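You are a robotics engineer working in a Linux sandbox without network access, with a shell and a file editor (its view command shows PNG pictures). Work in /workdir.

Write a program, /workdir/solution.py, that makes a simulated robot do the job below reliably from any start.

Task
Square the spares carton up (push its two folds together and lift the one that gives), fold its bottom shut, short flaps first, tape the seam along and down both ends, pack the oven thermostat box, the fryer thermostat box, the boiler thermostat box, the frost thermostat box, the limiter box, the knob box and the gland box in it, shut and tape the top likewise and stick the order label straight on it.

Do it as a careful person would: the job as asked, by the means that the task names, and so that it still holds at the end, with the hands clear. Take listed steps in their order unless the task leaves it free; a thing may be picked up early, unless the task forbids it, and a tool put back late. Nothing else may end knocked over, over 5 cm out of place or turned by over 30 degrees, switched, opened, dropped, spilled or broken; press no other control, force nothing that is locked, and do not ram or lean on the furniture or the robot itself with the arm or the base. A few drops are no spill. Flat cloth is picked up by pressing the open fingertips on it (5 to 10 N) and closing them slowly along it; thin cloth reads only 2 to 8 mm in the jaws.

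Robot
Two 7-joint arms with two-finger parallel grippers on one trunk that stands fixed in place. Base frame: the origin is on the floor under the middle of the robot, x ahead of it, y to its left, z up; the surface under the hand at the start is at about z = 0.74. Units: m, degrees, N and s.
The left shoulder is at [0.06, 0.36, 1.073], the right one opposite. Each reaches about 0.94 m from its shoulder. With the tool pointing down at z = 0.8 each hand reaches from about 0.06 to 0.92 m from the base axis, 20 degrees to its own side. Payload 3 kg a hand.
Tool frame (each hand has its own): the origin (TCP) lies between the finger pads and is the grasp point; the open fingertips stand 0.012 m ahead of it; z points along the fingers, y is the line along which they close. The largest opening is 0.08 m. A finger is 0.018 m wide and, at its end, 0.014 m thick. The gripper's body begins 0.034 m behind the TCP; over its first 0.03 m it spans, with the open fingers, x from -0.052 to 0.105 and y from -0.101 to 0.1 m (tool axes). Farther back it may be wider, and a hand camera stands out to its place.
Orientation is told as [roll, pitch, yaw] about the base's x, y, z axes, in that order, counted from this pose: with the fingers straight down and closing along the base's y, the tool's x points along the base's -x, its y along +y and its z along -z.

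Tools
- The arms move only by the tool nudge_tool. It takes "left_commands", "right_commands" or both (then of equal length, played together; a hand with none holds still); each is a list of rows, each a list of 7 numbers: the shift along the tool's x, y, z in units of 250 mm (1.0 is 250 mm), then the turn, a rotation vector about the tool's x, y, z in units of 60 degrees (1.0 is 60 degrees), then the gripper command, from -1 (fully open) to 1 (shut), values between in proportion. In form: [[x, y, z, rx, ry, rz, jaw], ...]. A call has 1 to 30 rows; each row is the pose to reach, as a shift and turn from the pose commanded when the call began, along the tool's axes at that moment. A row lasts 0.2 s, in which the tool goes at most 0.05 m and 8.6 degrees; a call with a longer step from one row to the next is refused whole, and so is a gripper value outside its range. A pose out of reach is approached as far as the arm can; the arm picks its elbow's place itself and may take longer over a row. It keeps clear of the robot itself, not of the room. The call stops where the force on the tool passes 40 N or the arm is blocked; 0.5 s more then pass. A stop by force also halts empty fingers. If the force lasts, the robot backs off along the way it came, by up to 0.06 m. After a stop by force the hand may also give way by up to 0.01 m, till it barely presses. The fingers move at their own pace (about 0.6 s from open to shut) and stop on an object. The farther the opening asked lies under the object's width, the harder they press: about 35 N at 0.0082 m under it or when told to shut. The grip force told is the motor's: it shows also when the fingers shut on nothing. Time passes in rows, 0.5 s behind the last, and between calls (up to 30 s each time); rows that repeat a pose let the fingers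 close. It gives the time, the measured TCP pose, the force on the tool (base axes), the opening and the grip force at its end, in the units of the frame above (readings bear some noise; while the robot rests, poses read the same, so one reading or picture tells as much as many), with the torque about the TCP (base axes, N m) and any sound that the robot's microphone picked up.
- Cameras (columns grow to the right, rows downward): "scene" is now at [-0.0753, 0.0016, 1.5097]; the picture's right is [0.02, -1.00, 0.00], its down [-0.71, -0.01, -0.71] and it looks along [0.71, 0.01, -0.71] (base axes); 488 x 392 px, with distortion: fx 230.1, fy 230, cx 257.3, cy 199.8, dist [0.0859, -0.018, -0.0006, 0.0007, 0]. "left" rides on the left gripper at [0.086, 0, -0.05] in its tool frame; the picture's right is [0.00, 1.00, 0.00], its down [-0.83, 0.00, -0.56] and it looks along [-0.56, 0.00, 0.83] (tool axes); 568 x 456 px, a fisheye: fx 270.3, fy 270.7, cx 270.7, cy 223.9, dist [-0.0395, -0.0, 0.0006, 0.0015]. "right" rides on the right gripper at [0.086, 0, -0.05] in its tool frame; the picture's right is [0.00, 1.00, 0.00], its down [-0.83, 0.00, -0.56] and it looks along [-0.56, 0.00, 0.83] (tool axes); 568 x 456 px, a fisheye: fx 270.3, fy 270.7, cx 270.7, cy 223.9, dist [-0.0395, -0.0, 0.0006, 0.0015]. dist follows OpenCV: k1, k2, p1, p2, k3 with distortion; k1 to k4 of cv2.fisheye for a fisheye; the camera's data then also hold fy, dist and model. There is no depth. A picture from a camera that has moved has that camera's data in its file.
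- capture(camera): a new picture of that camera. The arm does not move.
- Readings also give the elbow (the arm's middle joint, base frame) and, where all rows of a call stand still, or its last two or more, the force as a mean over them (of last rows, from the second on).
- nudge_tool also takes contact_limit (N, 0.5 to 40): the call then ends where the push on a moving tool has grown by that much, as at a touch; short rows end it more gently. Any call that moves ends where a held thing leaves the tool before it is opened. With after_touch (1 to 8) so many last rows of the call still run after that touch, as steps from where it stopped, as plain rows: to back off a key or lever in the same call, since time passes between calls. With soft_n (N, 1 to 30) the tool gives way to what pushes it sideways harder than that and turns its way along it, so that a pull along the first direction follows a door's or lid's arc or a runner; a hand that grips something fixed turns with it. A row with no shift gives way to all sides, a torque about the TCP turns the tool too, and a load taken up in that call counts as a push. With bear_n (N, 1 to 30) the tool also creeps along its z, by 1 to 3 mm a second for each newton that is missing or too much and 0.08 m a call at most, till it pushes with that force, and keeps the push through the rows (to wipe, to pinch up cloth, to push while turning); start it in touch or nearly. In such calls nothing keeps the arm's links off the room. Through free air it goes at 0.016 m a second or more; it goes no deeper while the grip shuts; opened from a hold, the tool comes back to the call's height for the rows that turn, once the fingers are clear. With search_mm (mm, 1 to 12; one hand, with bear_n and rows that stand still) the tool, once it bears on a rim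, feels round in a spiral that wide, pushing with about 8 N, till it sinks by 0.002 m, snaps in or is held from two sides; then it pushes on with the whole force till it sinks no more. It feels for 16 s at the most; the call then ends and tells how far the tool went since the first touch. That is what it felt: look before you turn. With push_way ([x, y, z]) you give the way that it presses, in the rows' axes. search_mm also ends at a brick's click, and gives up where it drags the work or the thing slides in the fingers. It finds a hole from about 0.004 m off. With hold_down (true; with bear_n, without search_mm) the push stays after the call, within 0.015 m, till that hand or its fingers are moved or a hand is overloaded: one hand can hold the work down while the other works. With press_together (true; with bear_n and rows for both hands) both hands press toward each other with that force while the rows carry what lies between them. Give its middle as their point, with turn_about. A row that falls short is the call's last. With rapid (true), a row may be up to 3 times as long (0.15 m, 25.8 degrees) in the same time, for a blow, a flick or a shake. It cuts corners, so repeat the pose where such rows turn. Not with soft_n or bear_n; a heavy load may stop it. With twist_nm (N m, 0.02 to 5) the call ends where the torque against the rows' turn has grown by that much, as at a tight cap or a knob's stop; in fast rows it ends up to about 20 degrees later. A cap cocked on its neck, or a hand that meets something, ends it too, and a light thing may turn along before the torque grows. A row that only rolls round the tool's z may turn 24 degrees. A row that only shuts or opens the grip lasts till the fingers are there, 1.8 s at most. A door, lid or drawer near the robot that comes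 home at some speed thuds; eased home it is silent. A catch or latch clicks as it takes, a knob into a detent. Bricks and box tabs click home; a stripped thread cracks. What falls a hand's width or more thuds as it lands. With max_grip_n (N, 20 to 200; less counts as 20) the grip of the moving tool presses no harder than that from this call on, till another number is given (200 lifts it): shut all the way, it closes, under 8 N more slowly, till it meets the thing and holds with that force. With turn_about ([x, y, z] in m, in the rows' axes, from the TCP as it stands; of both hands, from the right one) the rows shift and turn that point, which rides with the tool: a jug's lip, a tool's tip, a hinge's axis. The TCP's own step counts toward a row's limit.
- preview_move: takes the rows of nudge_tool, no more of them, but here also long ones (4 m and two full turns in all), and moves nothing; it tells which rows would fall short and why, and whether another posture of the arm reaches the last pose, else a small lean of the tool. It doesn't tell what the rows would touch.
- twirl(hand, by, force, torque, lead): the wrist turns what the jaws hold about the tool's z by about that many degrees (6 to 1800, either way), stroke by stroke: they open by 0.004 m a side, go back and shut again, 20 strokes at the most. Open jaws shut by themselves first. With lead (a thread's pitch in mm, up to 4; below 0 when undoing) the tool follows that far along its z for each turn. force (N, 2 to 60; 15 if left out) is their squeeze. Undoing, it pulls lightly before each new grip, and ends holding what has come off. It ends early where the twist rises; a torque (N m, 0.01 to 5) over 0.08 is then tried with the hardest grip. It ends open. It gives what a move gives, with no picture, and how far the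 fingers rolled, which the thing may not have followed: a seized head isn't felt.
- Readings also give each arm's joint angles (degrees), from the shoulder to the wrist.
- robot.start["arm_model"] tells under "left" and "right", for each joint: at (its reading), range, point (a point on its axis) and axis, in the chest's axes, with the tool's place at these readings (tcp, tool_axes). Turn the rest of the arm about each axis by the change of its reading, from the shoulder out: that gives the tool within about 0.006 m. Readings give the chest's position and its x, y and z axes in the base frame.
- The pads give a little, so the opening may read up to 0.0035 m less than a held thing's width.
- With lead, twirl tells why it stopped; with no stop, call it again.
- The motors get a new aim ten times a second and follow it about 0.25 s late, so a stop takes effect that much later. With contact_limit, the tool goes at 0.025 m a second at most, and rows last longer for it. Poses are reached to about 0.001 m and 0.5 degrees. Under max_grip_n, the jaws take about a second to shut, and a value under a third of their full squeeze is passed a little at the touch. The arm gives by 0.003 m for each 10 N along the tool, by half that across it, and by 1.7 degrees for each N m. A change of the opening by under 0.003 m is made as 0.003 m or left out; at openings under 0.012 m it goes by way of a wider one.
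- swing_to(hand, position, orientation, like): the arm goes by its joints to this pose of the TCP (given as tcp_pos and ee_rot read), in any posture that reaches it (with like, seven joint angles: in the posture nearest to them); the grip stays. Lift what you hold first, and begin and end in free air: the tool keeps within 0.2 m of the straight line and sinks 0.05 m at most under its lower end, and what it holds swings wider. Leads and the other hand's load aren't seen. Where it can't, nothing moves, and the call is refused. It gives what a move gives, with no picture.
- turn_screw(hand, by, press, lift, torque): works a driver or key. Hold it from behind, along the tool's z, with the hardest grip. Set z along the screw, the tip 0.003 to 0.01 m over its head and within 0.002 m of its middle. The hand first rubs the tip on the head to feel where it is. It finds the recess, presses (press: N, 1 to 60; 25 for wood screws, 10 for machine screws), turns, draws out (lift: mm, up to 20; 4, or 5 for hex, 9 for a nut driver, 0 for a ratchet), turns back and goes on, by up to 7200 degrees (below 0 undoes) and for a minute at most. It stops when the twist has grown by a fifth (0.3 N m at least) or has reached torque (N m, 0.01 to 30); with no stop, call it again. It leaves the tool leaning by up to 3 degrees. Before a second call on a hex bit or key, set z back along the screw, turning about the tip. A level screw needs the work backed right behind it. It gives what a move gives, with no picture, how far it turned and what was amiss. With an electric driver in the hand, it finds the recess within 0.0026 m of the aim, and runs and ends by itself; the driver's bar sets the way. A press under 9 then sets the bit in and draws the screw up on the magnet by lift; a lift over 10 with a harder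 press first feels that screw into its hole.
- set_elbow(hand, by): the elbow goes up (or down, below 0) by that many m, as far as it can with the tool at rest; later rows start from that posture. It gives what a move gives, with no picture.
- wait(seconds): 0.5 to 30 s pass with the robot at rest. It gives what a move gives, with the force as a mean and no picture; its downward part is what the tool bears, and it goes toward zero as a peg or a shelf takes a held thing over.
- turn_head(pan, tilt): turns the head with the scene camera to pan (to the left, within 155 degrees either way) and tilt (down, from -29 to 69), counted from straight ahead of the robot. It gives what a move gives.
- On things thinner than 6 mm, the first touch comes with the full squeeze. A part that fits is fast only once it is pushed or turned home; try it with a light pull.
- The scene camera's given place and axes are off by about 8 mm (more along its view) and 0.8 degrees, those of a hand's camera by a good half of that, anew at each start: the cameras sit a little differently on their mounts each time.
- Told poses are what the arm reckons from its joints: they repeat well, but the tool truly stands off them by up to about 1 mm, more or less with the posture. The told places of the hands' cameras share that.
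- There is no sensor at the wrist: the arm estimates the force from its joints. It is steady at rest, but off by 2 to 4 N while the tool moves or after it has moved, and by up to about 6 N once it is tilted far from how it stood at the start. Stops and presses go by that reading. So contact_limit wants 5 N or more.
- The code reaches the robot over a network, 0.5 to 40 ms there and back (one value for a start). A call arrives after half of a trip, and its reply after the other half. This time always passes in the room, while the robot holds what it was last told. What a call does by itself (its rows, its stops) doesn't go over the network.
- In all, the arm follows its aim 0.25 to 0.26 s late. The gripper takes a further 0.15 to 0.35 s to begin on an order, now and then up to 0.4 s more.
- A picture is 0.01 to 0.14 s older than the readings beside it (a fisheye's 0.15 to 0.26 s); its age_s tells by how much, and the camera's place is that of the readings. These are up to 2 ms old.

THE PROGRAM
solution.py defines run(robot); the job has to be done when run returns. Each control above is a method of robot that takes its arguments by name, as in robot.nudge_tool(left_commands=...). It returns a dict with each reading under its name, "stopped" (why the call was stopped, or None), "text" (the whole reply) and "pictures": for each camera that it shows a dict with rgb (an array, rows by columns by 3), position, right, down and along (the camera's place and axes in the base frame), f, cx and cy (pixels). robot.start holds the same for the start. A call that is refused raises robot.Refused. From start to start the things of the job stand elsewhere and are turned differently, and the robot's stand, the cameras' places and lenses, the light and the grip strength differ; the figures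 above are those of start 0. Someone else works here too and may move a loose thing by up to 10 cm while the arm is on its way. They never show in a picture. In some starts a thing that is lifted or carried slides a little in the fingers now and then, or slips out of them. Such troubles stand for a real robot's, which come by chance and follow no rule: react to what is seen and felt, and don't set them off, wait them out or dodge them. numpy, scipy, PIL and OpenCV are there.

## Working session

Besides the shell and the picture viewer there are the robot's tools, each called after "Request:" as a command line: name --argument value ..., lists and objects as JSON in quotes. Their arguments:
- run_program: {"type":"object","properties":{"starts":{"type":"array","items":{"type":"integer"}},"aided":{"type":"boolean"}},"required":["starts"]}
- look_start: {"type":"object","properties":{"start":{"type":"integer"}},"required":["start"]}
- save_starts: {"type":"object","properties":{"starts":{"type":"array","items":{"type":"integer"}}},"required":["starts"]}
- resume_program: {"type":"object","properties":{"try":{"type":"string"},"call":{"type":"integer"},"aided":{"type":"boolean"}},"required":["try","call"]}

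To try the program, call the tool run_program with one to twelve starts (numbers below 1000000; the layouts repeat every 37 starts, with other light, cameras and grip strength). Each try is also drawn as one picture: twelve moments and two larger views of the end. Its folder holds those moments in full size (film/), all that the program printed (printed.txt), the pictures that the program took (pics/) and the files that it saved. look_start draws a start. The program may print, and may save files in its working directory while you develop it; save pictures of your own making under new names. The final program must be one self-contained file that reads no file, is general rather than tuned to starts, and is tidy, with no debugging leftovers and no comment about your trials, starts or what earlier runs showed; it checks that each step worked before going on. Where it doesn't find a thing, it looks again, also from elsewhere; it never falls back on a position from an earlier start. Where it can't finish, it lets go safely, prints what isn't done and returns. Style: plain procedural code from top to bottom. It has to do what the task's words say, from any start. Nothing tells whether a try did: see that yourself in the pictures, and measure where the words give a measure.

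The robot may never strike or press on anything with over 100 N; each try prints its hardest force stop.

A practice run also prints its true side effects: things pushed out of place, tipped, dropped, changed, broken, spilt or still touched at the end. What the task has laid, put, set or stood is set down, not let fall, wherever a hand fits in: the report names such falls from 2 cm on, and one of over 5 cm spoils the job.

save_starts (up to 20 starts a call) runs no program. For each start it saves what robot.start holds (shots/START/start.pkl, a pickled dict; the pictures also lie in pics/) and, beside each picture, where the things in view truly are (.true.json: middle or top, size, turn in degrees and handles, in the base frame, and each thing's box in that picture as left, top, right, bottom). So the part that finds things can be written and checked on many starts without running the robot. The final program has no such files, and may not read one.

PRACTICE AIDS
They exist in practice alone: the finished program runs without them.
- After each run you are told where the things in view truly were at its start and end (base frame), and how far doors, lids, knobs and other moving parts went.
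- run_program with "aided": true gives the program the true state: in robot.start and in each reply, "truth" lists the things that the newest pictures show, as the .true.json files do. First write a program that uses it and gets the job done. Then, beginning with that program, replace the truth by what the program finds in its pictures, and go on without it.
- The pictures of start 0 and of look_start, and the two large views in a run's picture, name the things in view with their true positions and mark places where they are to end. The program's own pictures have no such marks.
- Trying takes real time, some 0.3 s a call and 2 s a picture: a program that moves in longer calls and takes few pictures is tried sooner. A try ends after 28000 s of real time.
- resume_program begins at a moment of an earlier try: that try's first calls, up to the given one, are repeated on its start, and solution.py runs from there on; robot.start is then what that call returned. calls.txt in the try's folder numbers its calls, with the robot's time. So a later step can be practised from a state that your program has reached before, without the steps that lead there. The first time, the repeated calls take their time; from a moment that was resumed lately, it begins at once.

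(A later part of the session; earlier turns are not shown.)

```bash
cd /workdir/dev; cat core.py
```

```text
from collections import namedtuple
from contextlib import suppress
from itertools import islice, product
from types import SimpleNamespace

import cv2
import numpy as np
from scipy.ndimage import correlate1d
from scipy.optimize import least_squares
from scipy.spatial.transform import Rotation as Rot

X, Y, Z = np.eye(3)
DOWN = np.diag([-1.0, 1.0, -1.0])  # tool axes with the fingers down, closing along y
SIDE = {'left': 1, 'right': -1}
TABLE, ABOVE = 0.74, 1.0  # heights of the table and for carrying

LONG, WIDE, CARD, FLAP = 0.120, 0.085, 0.004, 0.085  # the carton: half its inside length and width, thickness, length of a flap
BOTTOM_UP, TOP_UP = 0.929, 0.845  # height of its shut upper face, either way up
HUB = np.array([0.0775, 0.0263, 0])  # the middle of the tape gun's roll, from the place of its grip
LABEL_Z = 0.815  # height of the label on its feeder
BOXES = {'oven thermostat': ('red', 0.052, 0.074, 0.040), 'fryer thermostat': ('yellow', 0.052, 0.074, 0.040),
         'boiler thermostat': ('blue', 0.052, 0.074, 0.040), 'frost thermostat': ('green', 0.052, 0.074, 0.040),
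         'limiter': ('orange', 0.046, 0.060, 0.036), 'knob': ('white', 0.048, 0.050, 0.042), 'gland': ('purple', 0.046, 0.060, 0.030)}
Block = namedtuple('Block', 'centre yaw size')  # stands on the table; size[0] lies along yaw


class Trouble(Exception):
    """A step did not work."""


class S:
    """What the robot last told and was last told, and where the things of the job were last seen."""
    robot = reply = None
    aim, jaw, mounts, gains, heard = {}, {}, {}, {}, ''
    corner = flat = spot = centre = yaw = top = gun = home = label = None
    boxes, piles, armed = {}, [], False


# ---------------------------------------------------------------- geometry

def A(*v):
    return np.array(v, float)


def unit(v):
    return np.asarray(v, float) / np.linalg.norm(v)


def sin(deg):
    return np.sin(np.radians(deg))


def cos(deg):
    return np.cos(np.radians(deg))


def way(bearing):
    return A(cos(bearing), sin(bearing), 0)


def azimuth(v):
    return np.degrees(np.arctan2(v[1], v[0]))


def near(angle, ref, period=360):
    """The equivalent of angle that lies nearest to ref."""
    return ref + (angle - ref + period / 2) % period - period / 2


def rot(axis, deg):
    return Rot.from_rotvec(unit(axis) * np.radians(deg)).as_matrix()


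def at(p, z):
    return A(p[0], p[1], z)


def upright(yaw):
    """Tool axes with the fingers straight down; the camera looks toward this azimuth."""
    return rot(Z, yaw) @ DOWN


def leaning(toward, lean):
    """Tool axes with the fingers lean degrees from straight down toward a direction, camera on top."""
    z, x = toward * sin(lean) - Z * cos(lean), toward * cos(lean) + Z * sin(lean)
    return np.column_stack([x, np.cross(z, x), z])


def touching(point, R, across=0.009, along=0.0):
    """The pose that puts an edge or corner of the fingertips on point."""
    return point - R @ A(across, along, 0.012), R


def split(hand, R):
    """Tilt (a rotation vector) and twist (degrees, within the wrist's range) of a hand."""
    axis = np.cross(-Z, R[:, 2])
    size = np.linalg.norm(axis)
    tilt = axis / size * np.arctan2(size, -R[2, 2]) if size > 1e-9 else np.zeros(3)
    twist = azimuth((Rot.from_rotvec(-tilt).as_matrix() @ R @ DOWN)[:, 0])
    return tilt, near(twist, -SIDE[hand] * (55 if R[2, 2] < -0.52 else 20))


# ---------------------------------------------------------------- arms

def pose(hand):
    turn = Rot.from_euler('xyz', S.reply[hand + '_ee_rot'], degrees=True).as_matrix()
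    return A(*S.reply[hand + '_tcp_pos']), turn @ DOWN


def lag(hand):
    """How far the tool is held back from where it was sent."""
    return S.aim[hand][0] - pose(hand)[0]


def opening(hand):
    return S.reply[hand + '_opening']


def begin(robot):
    S.robot, S.reply = robot, robot.start
    for hand in SIDE:
        S.aim[hand], S.jaw[hand] = pose(hand), opening(hand)
    S.mounts, S.gains, S.boxes, S.piles, S.top, S.home, S.armed = {}, {}, {}, [0] * 4, None, None, False


def play(paths, jaws=None, **options):
    """Run a list of poses (and an opening, or a list of them) per hand."""
    count = len(next(iter(paths.values())))
    widths = {hand: np.broadcast_to((jaws or {}).get(hand, S.jaw[hand]), count) for hand in paths}
    wide = any(Rot.from_matrix(S.aim[hand][1].T @ R).magnitude() > 2.6 for hand in paths for _, R in paths[hand])
    size = 20 if wide else 30
    for first in range(0, count, size):
        part, rows = slice(first, first + size), {}
        for hand, path in paths.items():
            p0, R0 = S.aim[hand]
            rows[hand + '_commands'] = [
                [*(R0.T @ (p - p0) / 0.25).tolist(), *(Rot.from_matrix(R0.T @ R).as_rotvec(degrees=True) / 60).tolist(),
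                 float(np.clip(1 - width / 0.04, -1, 1))] for (p, R), width in zip(path[part], widths[hand][part])]
            S.jaw[hand] = widths[hand][part][-1]
        S.reply = S.robot.nudge_tool(**rows, **options)
        lines = S.reply['text'].split('\n')
        S.heard += ''.join(line for line in lines if line.startswith('heard'))
        halt = S.reply['stopped'] or ('a pose is out of reach' if 'hand out of reach' in S.reply['text'] else None)
        for hand, path in paths.items():
            S.aim[hand] = pose(hand) if halt else path[part][-1]
        if halt and 'left the tool' in halt:
            S.reply = S.robot.wait(seconds=1.5)  # the emptied jaws take a moment to shut
        need(not halt, halt)


def go(step=0.04, turn=8, jaws=None, hold=0, options=None, **targets):
    """Move one or both hands through a pose or a list of poses, by step m and turn degrees a row."""
    targets = {hand: t if isinstance(t, list) else [t] for hand, t in targets.items()}
    paths = {hand: [S.aim[hand]] for hand in targets}
    for leg in zip(*targets.values()):
        legs, rows = {}, 1
        for hand, (p1, R1) in zip(targets, leg):
            p0, R0 = paths[hand][-1]
            (t0, w0), (t1, w1) = split(hand, R0), split(hand, R1)
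            legs[hand] = np.r_[p0, t0, w0], np.r_[p1, t1, w1]
            rows = max(rows, np.linalg.norm(p1 - p0) / step, (np.degrees(np.linalg.norm(t1 - t0)) + abs(w1 - w0)) / turn)
        for hand, (a, b) in legs.items():
            for v in np.linspace(a, b, int(np.ceil(rows - 1e-6)) + 1)[1:]:
                paths[hand].append((v[:3], Rot.from_rotvec(v[3:6]).as_matrix() @ upright(v[6])))
    play({hand: path[1:] + path[-1:] * hold for hand, path in paths.items()}, jaws, **(options or {}))


def both(poses, jaw=None, **how):
    """Move both hands through poses(hand)."""
    go(left=poses('left'), right=poses('right'), jaws=None if jaw is None else dict.fromkeys(SIDE, jaw), **how)


def shifted(hand, by):
    return S.aim[hand][0] + by, S.aim[hand][1]


def shift(hand, by, **how):
    go(**{hand: shifted(hand, by)}, **how)


def grip(hand, width, rows=3, **options):
    play({hand: [S.aim[hand]] * rows}, {hand: width}, **options)


def need(fact, otherwise):
    if not fact:
        raise Trouble(otherwise)


def pose_at(hand, joints):
    """The tool's pose at these joint angles."""
    model = S.robot.start['arm_model'][hand]
    turns = Rot.from_rotvec(np.radians(joints - A(*model['at']))[:, None] * np.array(model['axis'])).as_matrix()
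    R, p = np.eye(3), np.zeros(3)
    for turn, point in zip(turns, np.array(model['point'])):
        R, p = R @ turn, p + R @ (point - turn @ point)
    return R @ model['tcp'] + p + S.robot.start['chest position'], R @ np.array(model['tool_axes']).T


def posture(hand, p, R, swivel=0):
    """Joint angles for a pose with the elbow up and clear of the joints' ends, or None."""
    low, high = np.array(S.robot.start['arm_model'][hand]['range']).T
    side, (tilt, twist) = SIDE[hand], split(hand, R)
    bearing = -side * azimuth(p - A(0.06, side * 0.36, 0))
    guess = A(bearing, 25, 0, 110, -side * np.degrees(tilt[0]), 55, bearing + side * twist)

    def error(q):
        p1, R1 = pose_at(hand, q)
        cramped = np.maximum(0, 20 - np.minimum(q - low, high - q))
        return np.r_[1000 * (p - p1), 300 * Rot.from_matrix(R @ R1.T).as_rotvec(), 0.01 * (q[2] - swivel), 0.03 * cramped]

    found = least_squares(error, np.clip(guess, low + 4, high - 4), bounds=(low + 3, high - 3), max_nfev=40)
    return found.x if np.linalg.norm(found.fun[:6]) < 1 else None


def settle(hand, swivel=0):
    """Bring the arm back to its usual posture and onto its aim if it has wandered, or swing the elbow out by swivel degrees."""
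    (p, R), now = S.aim[hand], A(*S.reply[hand + '_joint angles'])
    joints = posture(hand, p, R, swivel)
    wandered = joints is not None and np.abs(joints - now).max() > (10 if swivel else 35)
    if wandered or (S.jaw[hand] > 0 and np.linalg.norm(lag(hand)) > 0.0015):
        print('   settle', hand, wandered and (np.round(now), np.round(joints)), mm(lag(hand)))  #DEV
        try:
            S.reply = S.robot.swing_to(hand=hand, position=p.tolist(), like=(joints if wandered else now).tolist(),
                                       orientation=Rot.from_matrix(R @ DOWN).as_euler('xyz', degrees=True).tolist())
        except S.robot.Refused:
            S.reply = S.robot.set_elbow(hand=hand, by=0.3)
            print('   refused', qq(), mm(lag(hand)))  #DEV
        S.aim[hand] = pose(hand) if S.reply['stopped'] else (p, R)


def elbows_up(*hands):
    """Leaning a hand swings its elbow out until forearm and hand line up; this brings it back with the tool at rest."""
    for hand in hands or SIDE:
        if abs(S.reply[hand + '_joint angles'][2]) > 25:
            S.reply = S.robot.set_elbow(hand=hand, by=0.3)
            print('   elbow', hand, S.reply['stopped'], qq(), mm(lag(hand)))  #DEV


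def drawn_in(hand, p, height):
    """The place at this height above p, or as near to it as the arm reaches."""
    shoulder = A(0.06, 0.36 * SIDE[hand], 0)
    arm = at(p, 0) - shoulder
    return at(shoulder + arm * min(1, 0.74 / np.linalg.norm(arm)), height)


def rising(hand, height):
    p, R = S.aim[hand]
    return [(at(p, max(p[2], 0.88)), R), (drawn_in(hand, p, height), R)]


def over(hand, p, R, width=None, swivel=0, height=ABOVE):
    """Rise, cross over to above p and turn the hand on the way."""
    go(**{hand: rising(hand, height) + [(drawn_in(hand, p, height), R)]}, jaws={hand: width} if width else None)
    settle(hand, swivel)


def park():
    both(lambda hand: rising(hand, 1.1) + [(A(0.42, 0.48 * SIDE[hand], 1.1), DOWN)], jaw=0.08)
    for hand in SIDE:
        settle(hand)


def inward(hand, line=Y):
    """The direction along line that leads from this hand's side to the middle."""
    return -SIDE[hand] * line * np.sign(line[1])


def stand_back(aside=0.0):
    """Both hands rise and go to the sides of the working spot, looking at it."""
    def path(hand):
        p, R = S.aim[hand]
        rest, high = at(S.spot + aside, 1.0) - 0.33 * inward(hand), max(p[2], 1.0)
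        return [(at(p, high), R), (at(rest, high), leaning(inward(hand), 78)), (rest, leaning(inward(hand), 78))]

    both(path, jaw=0.08, hold=1)
    for hand in SIDE:
        settle(hand)
```

```bash
cd /workdir/dev; cat see.py; cat steps.py
```

```text
# ---------------------------------------------------------------- finding the things

def flat_carton(v):
    """The outer edges of the flat carton's upper flaps; the short ones slope down to the left fold."""
    prisms = []
    for side, rim in ((1, [(1, 2), (5, 6)]), (-1, [(3, 0), (7, 4)])):
        long, short = (block(at(v, 0) + rot(Z, v[2]) @ A(along, side * (0.051 + depth / 2), 0), v[2], A(length, depth, CARD), TABLE + 0.01)
                       for along, length, depth in ((0.085, 0.233, 0.085), (-0.12, 0.163, 0.0825)))
        prisms += [Prism('card', long, rim + [(0, 1), (4, 5)]),
                   Prism('card', short - 0.006 * np.outer([0, 0, 1, 1] * 2, Z), [(2, 3), (6, 7)])]
    return prisms


def flat_carton_in(views):
    """The middle and turn of the flat carton, or None."""
    starts = [(*p[:2], yaw) for p in patches(views, 'card', TABLE + 0.01, 0.3, (0.4, 0.92, -0.45, 0.5), 2) for yaw in range(-170, 0, 20)]
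    found = best_fit(views, flat_carton, starts, A(0.05, 0.05, 20), 0.05, 0.9)
    return A(*found.values[:2], near(found.values[2], -90, 180)) if found.share > 0.45 else None


def balance_colours(views, flat):
    """Take out as much of each camera's colour cast as makes the flat carton look like card; gives the views anew."""
    points = at(flat, TABLE + 0.012) + grid((-0.08, 0.08, -0.14, 0.14), 0, 0.01)
    for camera in {view.camera for view in views}:
        shots = [(view, project(view, points)) for view in views if view.camera == camera]
        card = np.median(np.vstack([sample(view.lens['rgb'], uv)[in_sight(view, uv)] for view, uv in shots]), axis=0) + 1
        S.gains[camera] = np.clip(card, *np.minimum(256, card[1] * A((1.26, 1, 0.6), (1.37, 1, 0.66)))) / card
    return [view_of(view.camera, view.lens) for view in views]


def adjust_cameras(views, flat):
    """Work out from several views of the flat carton how the cameras sit on their mounts, and where it truly lies."""
    cameras = sorted({view.camera for view in views})
    loose = np.outer([2 if camera == 'scene' else 1 for camera in cameras], (0.003, 0.003, 0.005, 0.005, 0.005, 0.005)).ravel()
    found = fit(views, flat_carton, np.r_[flat, 0 * loose], np.r_[0.02, 0.02, 3, loose], 0.035,
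                mounts=lambda v: dict(zip(cameras, v[3:].reshape(-1, 6))))
    print('   cameras', round(found.share, 2), *[mm(m) for m in S.mounts.values()])  #DEV
    if found.share < 0.8:
        S.mounts.clear()
        raise Trouble('the views of the flat carton do not agree')
    return found.values[:3]


def standing_carton(v):
    """The upright edges of the walls and the edges that rest on the table, for a place, a turn and a skew."""
    def ring(long, wide, z):
        return at(v, z) + A((1, -1), (1, 1), (-1, 1), (-1, -1)) @ A((LONG + long) * way(v[2]), (WIDE + wide) * way(v[2] + 90 + v[3]))

    return [Prism('card', np.vstack([ring(0.0023, 0.0023, z) for z in (S.top - 0.1, S.top - 0.008)]), [(i, i + 4) for i in range(4)]),
            Prism('card', np.vstack([ring(0.0012, 0.003, z) for z in (TABLE + 0.002, S.top)]), [(i, (i + 1) % 4) for i in range(4)])]


def see_carton(views, skew=3):
    """Note where the standing carton is in these views; gives its place, turn and skew as they appear, or None."""
    offsets = sorted(product(np.arange(-0.12, 0.13, 0.04), repeat=2), key=lambda offset: np.hypot(*offset))
    turns = [(0, 0), (0, skew), (0, -skew)] + [(turn, 0) for turn in (90, 25, -25, 65, -65)]
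    starts = [(*(S.centre[:2] + offset), S.yaw + turn, slant) for offset in offsets for turn, slant in turns]
    found = best_fit(views, standing_carton, starts, A(0.03, 0.03, 15, skew), 0.03, 0.81, 0.008)
    if found.share > 0.65:
        S.centre, S.yaw = at(found.values, 0), found.values[2] + found.values[3] * (skew < 5 and abs(sin(found.values[2])) > 0.7)
        chk_carton(found)  #DEV
        return found.values


def find_carton(skew=3):
    """Stand back and look at the carton from both sides."""
    for aside in (0, 0.08, -0.08):
        stand_back(aside * X)
        views = look('left', 'right')
        seen = see_carton(views, skew)
        if seen is not None:
            return views, seen
    raise Trouble('the carton is not standing where it should')


def long_flap_angle(views, seen, far):
    """How far the long flap that is away from the robot, or toward it, is folded in."""
    along, inn = way(seen[2]), way(near(seen[2] + 90 + seen[3], 180 * far, 180))

    def flap(v):
        out, face = inn * sin(v[0]) + Z * cos(v[0]), Z * sin(v[0]) - inn * cos(v[0])
        end = at(seen, S.top - CARD) - WIDE * inn + A(0 * out, FLAP * out, FLAP * out + CARD * face, CARD * face)
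        corners = np.vstack([end + side * (LONG - 0.003) * along for side in (-1, 1)])
        return [Prism('card', corners, [(0, 1), (2, 3), (4, 5), (6, 7), (1, 5), (2, 6)])]

    def merit(found):
        rim = np.linspace(*(A(0.06, 0.47, 0.47, 0) @ flap(found.values)[0].corners.reshape(2, 4, 3)), 20)[None, 1:-1]
        return found.share + np.mean([sample(mask(view, 'card'), project(view, rim)) for view in views])

    return max((fit(views, flap, [angle], A(10), 0.008, 0.008) for angle in range(-15, 65, 6)), key=merit).values[0]


def short_flaps_down(views):
    """Whether each side view has an edge where its short flap ends when it lies level."""
    steps = []
    for view in views:
        inn = inward(view.camera, way(S.yaw))
        strip = np.linspace(-0.015, 0.015, 9)[:, None, None] * np.cross(Z, inn) + np.arange(-0.03, 0.02, 0.002)[:, None] * inn
        colours = np.log(sample(view.rgb, project(view, at(S.centre, S.top - 0.002) + (FLAP - LONG) * inn + strip)) + 0.04)
        steps.append(np.median(np.abs(colours[:, 6:] - colours[:, :-6]).max(axis=(1, 2))))
    print('   shorts', np.round(steps, 2))  #DEV
    return min(steps) > 0.4


def is_taped(views, start, end):
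    """Whether a line on the carton, from its upper middle along and up, is of a deeper colour than the card on both sides."""
    line = np.linspace(start, end, 23) @ A(way(near(S.yaw, 0, 180)), Z)
    points = at(S.centre, S.top) + line + A(-0.055, -0.01, 0.01, 0.055)[:, None, None] * way(S.yaw + 90)
    depths = [sample(view.hsv[..., 1], project(view, points)) for view in views]
    covered = np.any([depth[1:3].min(0) > np.median(depth[::3]) + 0.08 for depth in depths], axis=0)
    print('   seam', start, covered.mean(), *[f'{d[1:3].min():.2f}/{np.median(d[::3]):.2f}' for d in depths])  #DEV
    return covered.mean() > 0.85


def seam_is_taped():
    return is_taped(find_carton()[0], (-0.11, 0), (0.11, 0))


def end_is_taped(end):
    """Whether the tape runs down the far (1) or the near (-1) end wall."""
    views = look_down('left', S.centre + A(0.15 * end, 0.1, 0), -90 - 75 * end, S.top + 0.08)
    return is_taped(views, (end * (LONG + CARD), -0.012), (end * (LONG + CARD), -0.04))


def box_model(name, size, depth=1.0):
    """A box's outline down to a share of its height, for its sides may be too dark to show its colour."""
    return lambda v: [Prism(BOXES[name][0], block(v, v[2], A(1, 1, depth) * size, TABLE + (1 - depth) * size[2]), None)]


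def in_the_open(view, place):
    """Whether what is seen at this place stands out on the dark table, and is no part of the carton or of the tape gun."""
    gun = Block(S.gun[0] + rot(Z, S.gun[1]) @ A(0.042, 0.017, 0), S.gun[1], (0.307, 0.125, 0.058))
    carton, p = packing_carton() if S.top else flat_block(), at(place, TABLE + 0.03)
    rings = p + A(0.018, 0.06)[:, None, None] * np.array([way(angle) for angle in range(0, 360, 30)])
    inner, outer = np.median(sample(view.hsv[..., 2], project(view, rings)), axis=1)
    return inner > outer and clearance(np.linspace(p, view.lens['position'], 40), [gun, carton]) > 0.002


def box_in(views, name, area):
    """The box that fits the views best within an area, lying on whichever face, and how well it does."""
    colour, a, b, c = BOXES[name]
    best, last = (0, None), S.boxes.get(name)
    places = patches(views, colour, TABLE + 0.035, 0.06, area, 8, () if colour in PAINTS else PAINTS)
    places = [place for place in places if in_the_open(views[0], place)][:3]
    plain = ([(*last.centre[:2], last.yaw)] if last else []) + [(*place[:2], yaw) for place in places for yaw in range(0, 180, 30)]
    shaken = [(*(place + 0.015 * way(aside))[:2], yaw) for place in places[:2] for aside in range(0, 360, 90) for yaw in range(15, 180, 30)]
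    for starts, (size, doubt), depth in product((plain, shaken), (((a, b, c), 0), ((c, b, a), 0.15), ((c, a, b), 0.15)), (1, 0.01)):
        if best[0] < (0.93 if starts is plain else 0.8) - doubt:
            found = best_fit(views, box_model(name, size, depth), starts, A(0.02, 0.02, 40), 0.014, 0.93)
            if found.share - doubt > best[0] and in_the_open(views[0], found.values):
                best = found.share - doubt, Block(at(found.values, 0), found.values[2], size)
    return best


def find_boxes(names, least=0.5):
    """Look down on the left part of the table, from one place after another, until these boxes have been seen well."""
    best = dict.fromkeys(names, (least, None))
    for tried, (x, y, yaw) in enumerate(((0.6, 0.32, 0), (0.72, 0.3, -60), (0.55, 0.16, 0), (0.62, 0.5, -100))):
        unsure = [name for name in names if best[name][0] < (0.82 if tried < 2 else 0.62) or not best[name][1]]
        views = look_down('left', A(x, y, 0), yaw) if unsure else []
        for name in unsure:
            best[name] = max(best[name], box_in(views, name, (0.44, 0.97, -0.2, 0.64)), key=lambda found: found[0])
            chk_box(name, *best[name], 0.005)  #DEV
    for name, (_, box) in best.items():
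        need(box, f'the {name} box is not to be seen')
        S.boxes[name] = box


def lying_gun(v):
    """The red hub and handle of the tape gun, for the place of its grip and its turn."""
    hub, handle = (at(v, 0) + rot(Z, v[2]) @ offset for offset in (at(HUB, 0.794), -0.045 * X))
    ring = hub + 0.037 * np.array([way(angle) for angle in range(0, 360, 15)])
    return [Prism('red', np.vstack([ring - 0.003 * Z, ring]), None),
            Prism('red', block(handle, v[2], A(0.13, 0.021, 0.022), 0.76), [(1, 2), (2, 3), (3, 0), (5, 6), (6, 7), (7, 4)])]


def gun_in(views):
    """The place of the gun's grip and its turn, or None."""
    hubs = patches(views, 'red', 0.794, 0.08, (0.44, 0.97, -0.62, 0))
    starts = [(*(hub - 0.082 * way(yaw + 19))[:2], yaw) for hub in hubs for yaw in (0, 12, -12, 24, -24, 36, -36, 48, -48)]
    found = best_fit(views, lying_gun, starts, A(0.02, 0.02, 15), 0.015, 0.95, 0.006)
    if found.share > 0.8:
        chk_gun(found)  #DEV
        return at(found.values, 0), found.values[2]


def handle_in(views):
    """The middle of the gun's handle and the way from there to its roll, whichever side it lies on, or None."""
    def handle(v):
        return [Prism('red', block(v, v[2], A(0.124, 0.026, 0.024), 0.76), None)]

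    def roll_seen(yaw):
        points = grid(around(at(found.values, 0) + 0.12 * way(yaw), 0.06), 0.78, 0.005)
        shown = sample(np.maximum(mask(views[0], 'red'), mask(views[0], 'orange')), project(views[0], points))
        return shown.mean() * (clearance(points.mean((0, 1))[None], [shut_carton()]) > 0)

    starts = [(*p[:2], yaw) for p in patches(views, 'red', 0.772, 0.05, (0.44, 1.0, -0.65, 0.15), 4) for yaw in range(0, 180, 20)]
    found = best_fit(views, handle, starts, A(0.03, 0.03, 30), 0.02, 0.9, 0.008)
    print('   handle', mm(found.values[:2]) if starts else None, starts and round(found.values[2]), round(found.share, 2), starts and [round(roll_seen(y), 2) for y in found.values[2] + A(0, 180)])  #DEV
    if found.share > 0.65:
        return at(found.values, 0), near(max(found.values[2] + A(0, 180), key=roll_seen), 0)


def slide_in_jaws(views):
    """How far the held gun has slid along its handle."""
    p, R = pose('right')

    def handle(v):
        return [Prism('red', p + block(A(0.053 + v[0], v[1]), 0, A(0.113, 0.021, 0.025), -0.013) @ BRACE @ R.T, None)]

    found = best_fit(views, handle, [(slide, 0) for slide in (0, -0.03, -0.06)], A(0.02, 0.005), enough=0.7)
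    print('   slide', mm(found.values), round(found.share, 2)); gun_truth('gun start')  #DEV
    need(found.share > 0.42, 'the tape gun does not sit well in the jaws')
    return found.values[0]


def label_in(views, z=LABEL_Z, area=(0.45, 0.9, -0.7, -0.22), raised=0.0):
    """The middle of the label and the way its long side runs, or None. Its near end may be raised."""
    def sheet(v):
        return [Prism('white', block(v, v[2], A(0.114 - raised / 8, 0.076, 0.0002), z) + raised * np.outer([0, 0, 1, 1] * 2, Z), None)]

    tries = product(patches(views, 'white', z, 0.09, area), (0, 25, -25, 50, -50, 75, -75), (0, -0.02, 0.02))
    found = best_fit(views, sheet, [(*(p + d * way(heading))[:2], heading) for p, heading, d in tries], A(0.02, 0.02, 30), 0.02, 0.95)
    if found.share > (0.65 if raised else 0.75) and in_sight(views[0], project(views[0], sheet(found.values)[0].corners)).all():
        chk_label(found)  #DEV
        return at(found.values, 0), near(found.values[2], 0, 180)


def around(p, reach):
    return np.repeat(p[:2], 2) + reach * A(-1, 1, -1, 1)


def find_on_right(what, thing_in, views):
    """Find a thing in these views, or else by looking down on the right part of the table from other places."""
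    found = thing_in(views)
    for x, y, yaw in ((0.6, -0.36, 0), (0.68, -0.25, -30), (0.55, -0.5, 20)):
        found = found or thing_in(look_down('right', A(x, y, 0), yaw))
    need(found, f'the {what} is not to be seen')
    return found


def table_corner(views):
    """The table's front left corner, from the pale rim that runs round its top."""
    def rim(across, offsets, along, stretch):
        points = TABLE * Z + offsets[:, None, None] * across + stretch[:, None] * along
        votes = 0
        for view in views:
            uv = project(view, points)
            bright, seen = sample(mask(view, 'white'), uv), in_sight(view, uv)
            ridge = bright - np.maximum(np.roll(bright, 4, 0), np.roll(bright, -4, 0))
            votes = votes + (np.clip(ridge, 0, 0.5) * seen).sum(1)
        return offsets[4 + votes[4:-4].argmax()]

    return A(rim(X, np.arange(0.34, 0.6, 0.005), Y, np.arange(-0.4, 0.45, 0.01)),
             rim(Y, np.arange(0.42, 0.8, 0.005), X, np.arange(0.52, 0.9, 0.01)), 0)


# ---------------------------------------------------------------- the job, step by step

def find_flat_carton():
    park()
    flat = flat_carton_in(look('scene'))
    for hand in SIDE:
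        if flat is None:
            flat = flat_carton_in(look_down(hand, A(0.6, 0.08 * SIDE[hand], 0)))
            park()
    need(flat is not None, 'the flat carton is not to be seen')
    return flat


def look_over():
    """Find everything, true the cameras up on the flat carton and choose the working spot."""
    flat = find_flat_carton()
    views = look('scene')
    for hand, side in SIDE.items():
        for x, y, turn, height in ((-0.05, 0.05, 0, 1.05), (0.03, 0.1, -90, 0.95), (0.04, 0.03, -180, 1.05), (-0.02, 0.27, 0, 1.12)):
            views += look_down(hand, at(flat, 0) + A(x, side * y, 0), side * turn, height)
        park()
    views = balance_colours(views, flat)
    S.flat = adjust_cameras(views, flat)
    chk_flat()  #DEV
    S.corner = table_corner(views)
    print('   corner', mm(S.corner))  #DEV
    S.gun, S.label = find_on_right('tape gun', gun_in, views[-1:]), find_on_right('label', label_in, views[-1:])
    S.spot = A(0.635, max(-0.01, S.gun[0][1] + 0.31), 0)


def square_carton():
    if S.top is None:
        seen = find_flat_carton()
        if np.linalg.norm(seen[:2] - S.flat[:2]) > 0.004 or abs(seen[2] - S.flat[2]) > 1.5:
            S.flat = fit(look_down('left', at(seen, 0) - 0.05 * X, 0, 1.05), flat_carton, seen, A(0.02, 0.02, 5)).values
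            chk_flat()  #DEV
        find_boxes(list(BOXES))
        clear_away()
        park()
        clear_the_fold()
        square_up()
        S.centre, S.yaw, S.top = S.spot, 90, BOTTOM_UP
    _, seen = find_carton(skew=15)
    need(abs(seen[3]) < 25 and abs(near(S.yaw, 90, 180) - 90) < 20, 'the carton is not square')


def fold_flaps():
    """Short flaps first; each long flap is then creased over them, and keeps them down."""
    if S.top == BOTTOM_UP and not short_flaps_down(find_carton(skew=15)[0]):
        crease_shorts()
    for _ in range(6):
        views, seen = bring_to(90)
        down = short_flaps_down(views)
        angles = [long_flap_angle(views, seen, far) for far in (False, True)]
        chk_flaps(angles)  #DEV
        if min(angles) > 30 and down:
            return
        need(down or max(angles) < 25, 'a short flap is not under the long ones')
        crease_long(angles[0] > 30, 70 if down else 40 if S.top == BOTTOM_UP else 0)
    raise Trouble('the flaps do not stay folded')


def tape_seam():
    """A strip that broke or falls short is taped over."""
    if S.home:
        attempt(put_gun_back)
    for again in (False, True):
        bring_to(0)
        attempt(take_gun)
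        whole = tape()
        attempt(put_gun_back)
        if seam_is_taped() and (again or (whole and end_is_taped(1) and end_is_taped(-1))):
            if again: end_is_taped(1); end_is_taped(-1)  #DEV
            return
    raise Trouble('the seam is not covered')


def turn_over():
    if S.top == BOTTOM_UP:
        bring_to(0)
        flip()
    bring_to(0)
    splay()
    views, seen = bring_to(90)
    print('   splayed', [round(long_flap_angle(views, seen, far)) for far in (False, True)])  #DEV
    need(all(long_flap_angle(views, seen, far) < 10 for far in (False, True)), 'a long flap hangs over the opening')


def pack_boxes():
    """The four thermostats go on the floor in two rows, the small boxes on top of them."""
    bring_to(90)
    find_boxes(list(S.boxes))
    for name in [name for name in BOXES if name in S.boxes]:
        pack(name)


def put_label_on():
    label = label_on_carton()
    if not label:
        bring_to(0)
        take_label()
        attempt(lay_label)
        let_label_go()
        label = label_on_carton()
    need(label, 'the label is not on the carton')
    press_label(*label)
    label = label_on_carton()
    park()
    need(label, 'the label did not stay on the carton')
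    print(f'The label lies {abs(near(label[1] - S.yaw, 0, 180)):.1f} degrees off the seam.')


def withdraw():
    """Set down what the hands hold, except for the tape gun, and take them away from whatever they touch."""
    S.armed = holds_gun()
    for hand in SIDE:
        with suppress(Trouble):
            if S.jaw[hand] == 0 and opening(hand) > 0.01 and not (hand == 'right' and S.armed):
                lower(hand, S.aim[hand][0][2] - TABLE)
                grip(hand, 0.08, max_grip_n=200)
            shift(hand, -0.03 * S.aim[hand][1][:, 2], step=0.01)
            go(**{hand: (at(S.aim[hand][0], max(S.aim[hand][0][2], ABOVE)), S.aim[hand][1])}, step=0.02)
        with suppress(S.robot.Refused):
            settle(hand)


def attempt(step, tries=3):
    """Run a step; when it fails, withdraw and begin it again."""
    for left in reversed(range(tries)):
        try:
            return step()
        except (Trouble, S.robot.Refused) as trouble:
            print(f'{step.__name__}: {trouble}')
            dev_trouble(trouble)  #DEV
            withdraw()
            need(left, str(trouble))


STEPS = (('find the things', look_over), ('square the carton up', square_carton), ('fold the bottom shut', fold_flaps),
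         ('tape the bottom', tape_seam), ('turn the carton over', turn_over), ('pack the boxes', pack_boxes),
         ('fold the top shut', fold_flaps), ('tape the top', tape_seam), ('stick the label on', put_label_on))


def run(robot):
    begin(robot)
    for index, (_, step) in enumerate(STEPS):
        if not dev_stage(index): continue  #DEV
        try:
            attempt(step)
        except Trouble:
            if S.home:
                with suppress(Trouble):
                    attempt(put_gun_back)
            print('Not done: ' + '; '.join(what for what, _ in STEPS[index:]) + '.')
            return
    if UNTIL > 8: finale()  #DEV
    print('The carton is packed, taped and labelled.')
```

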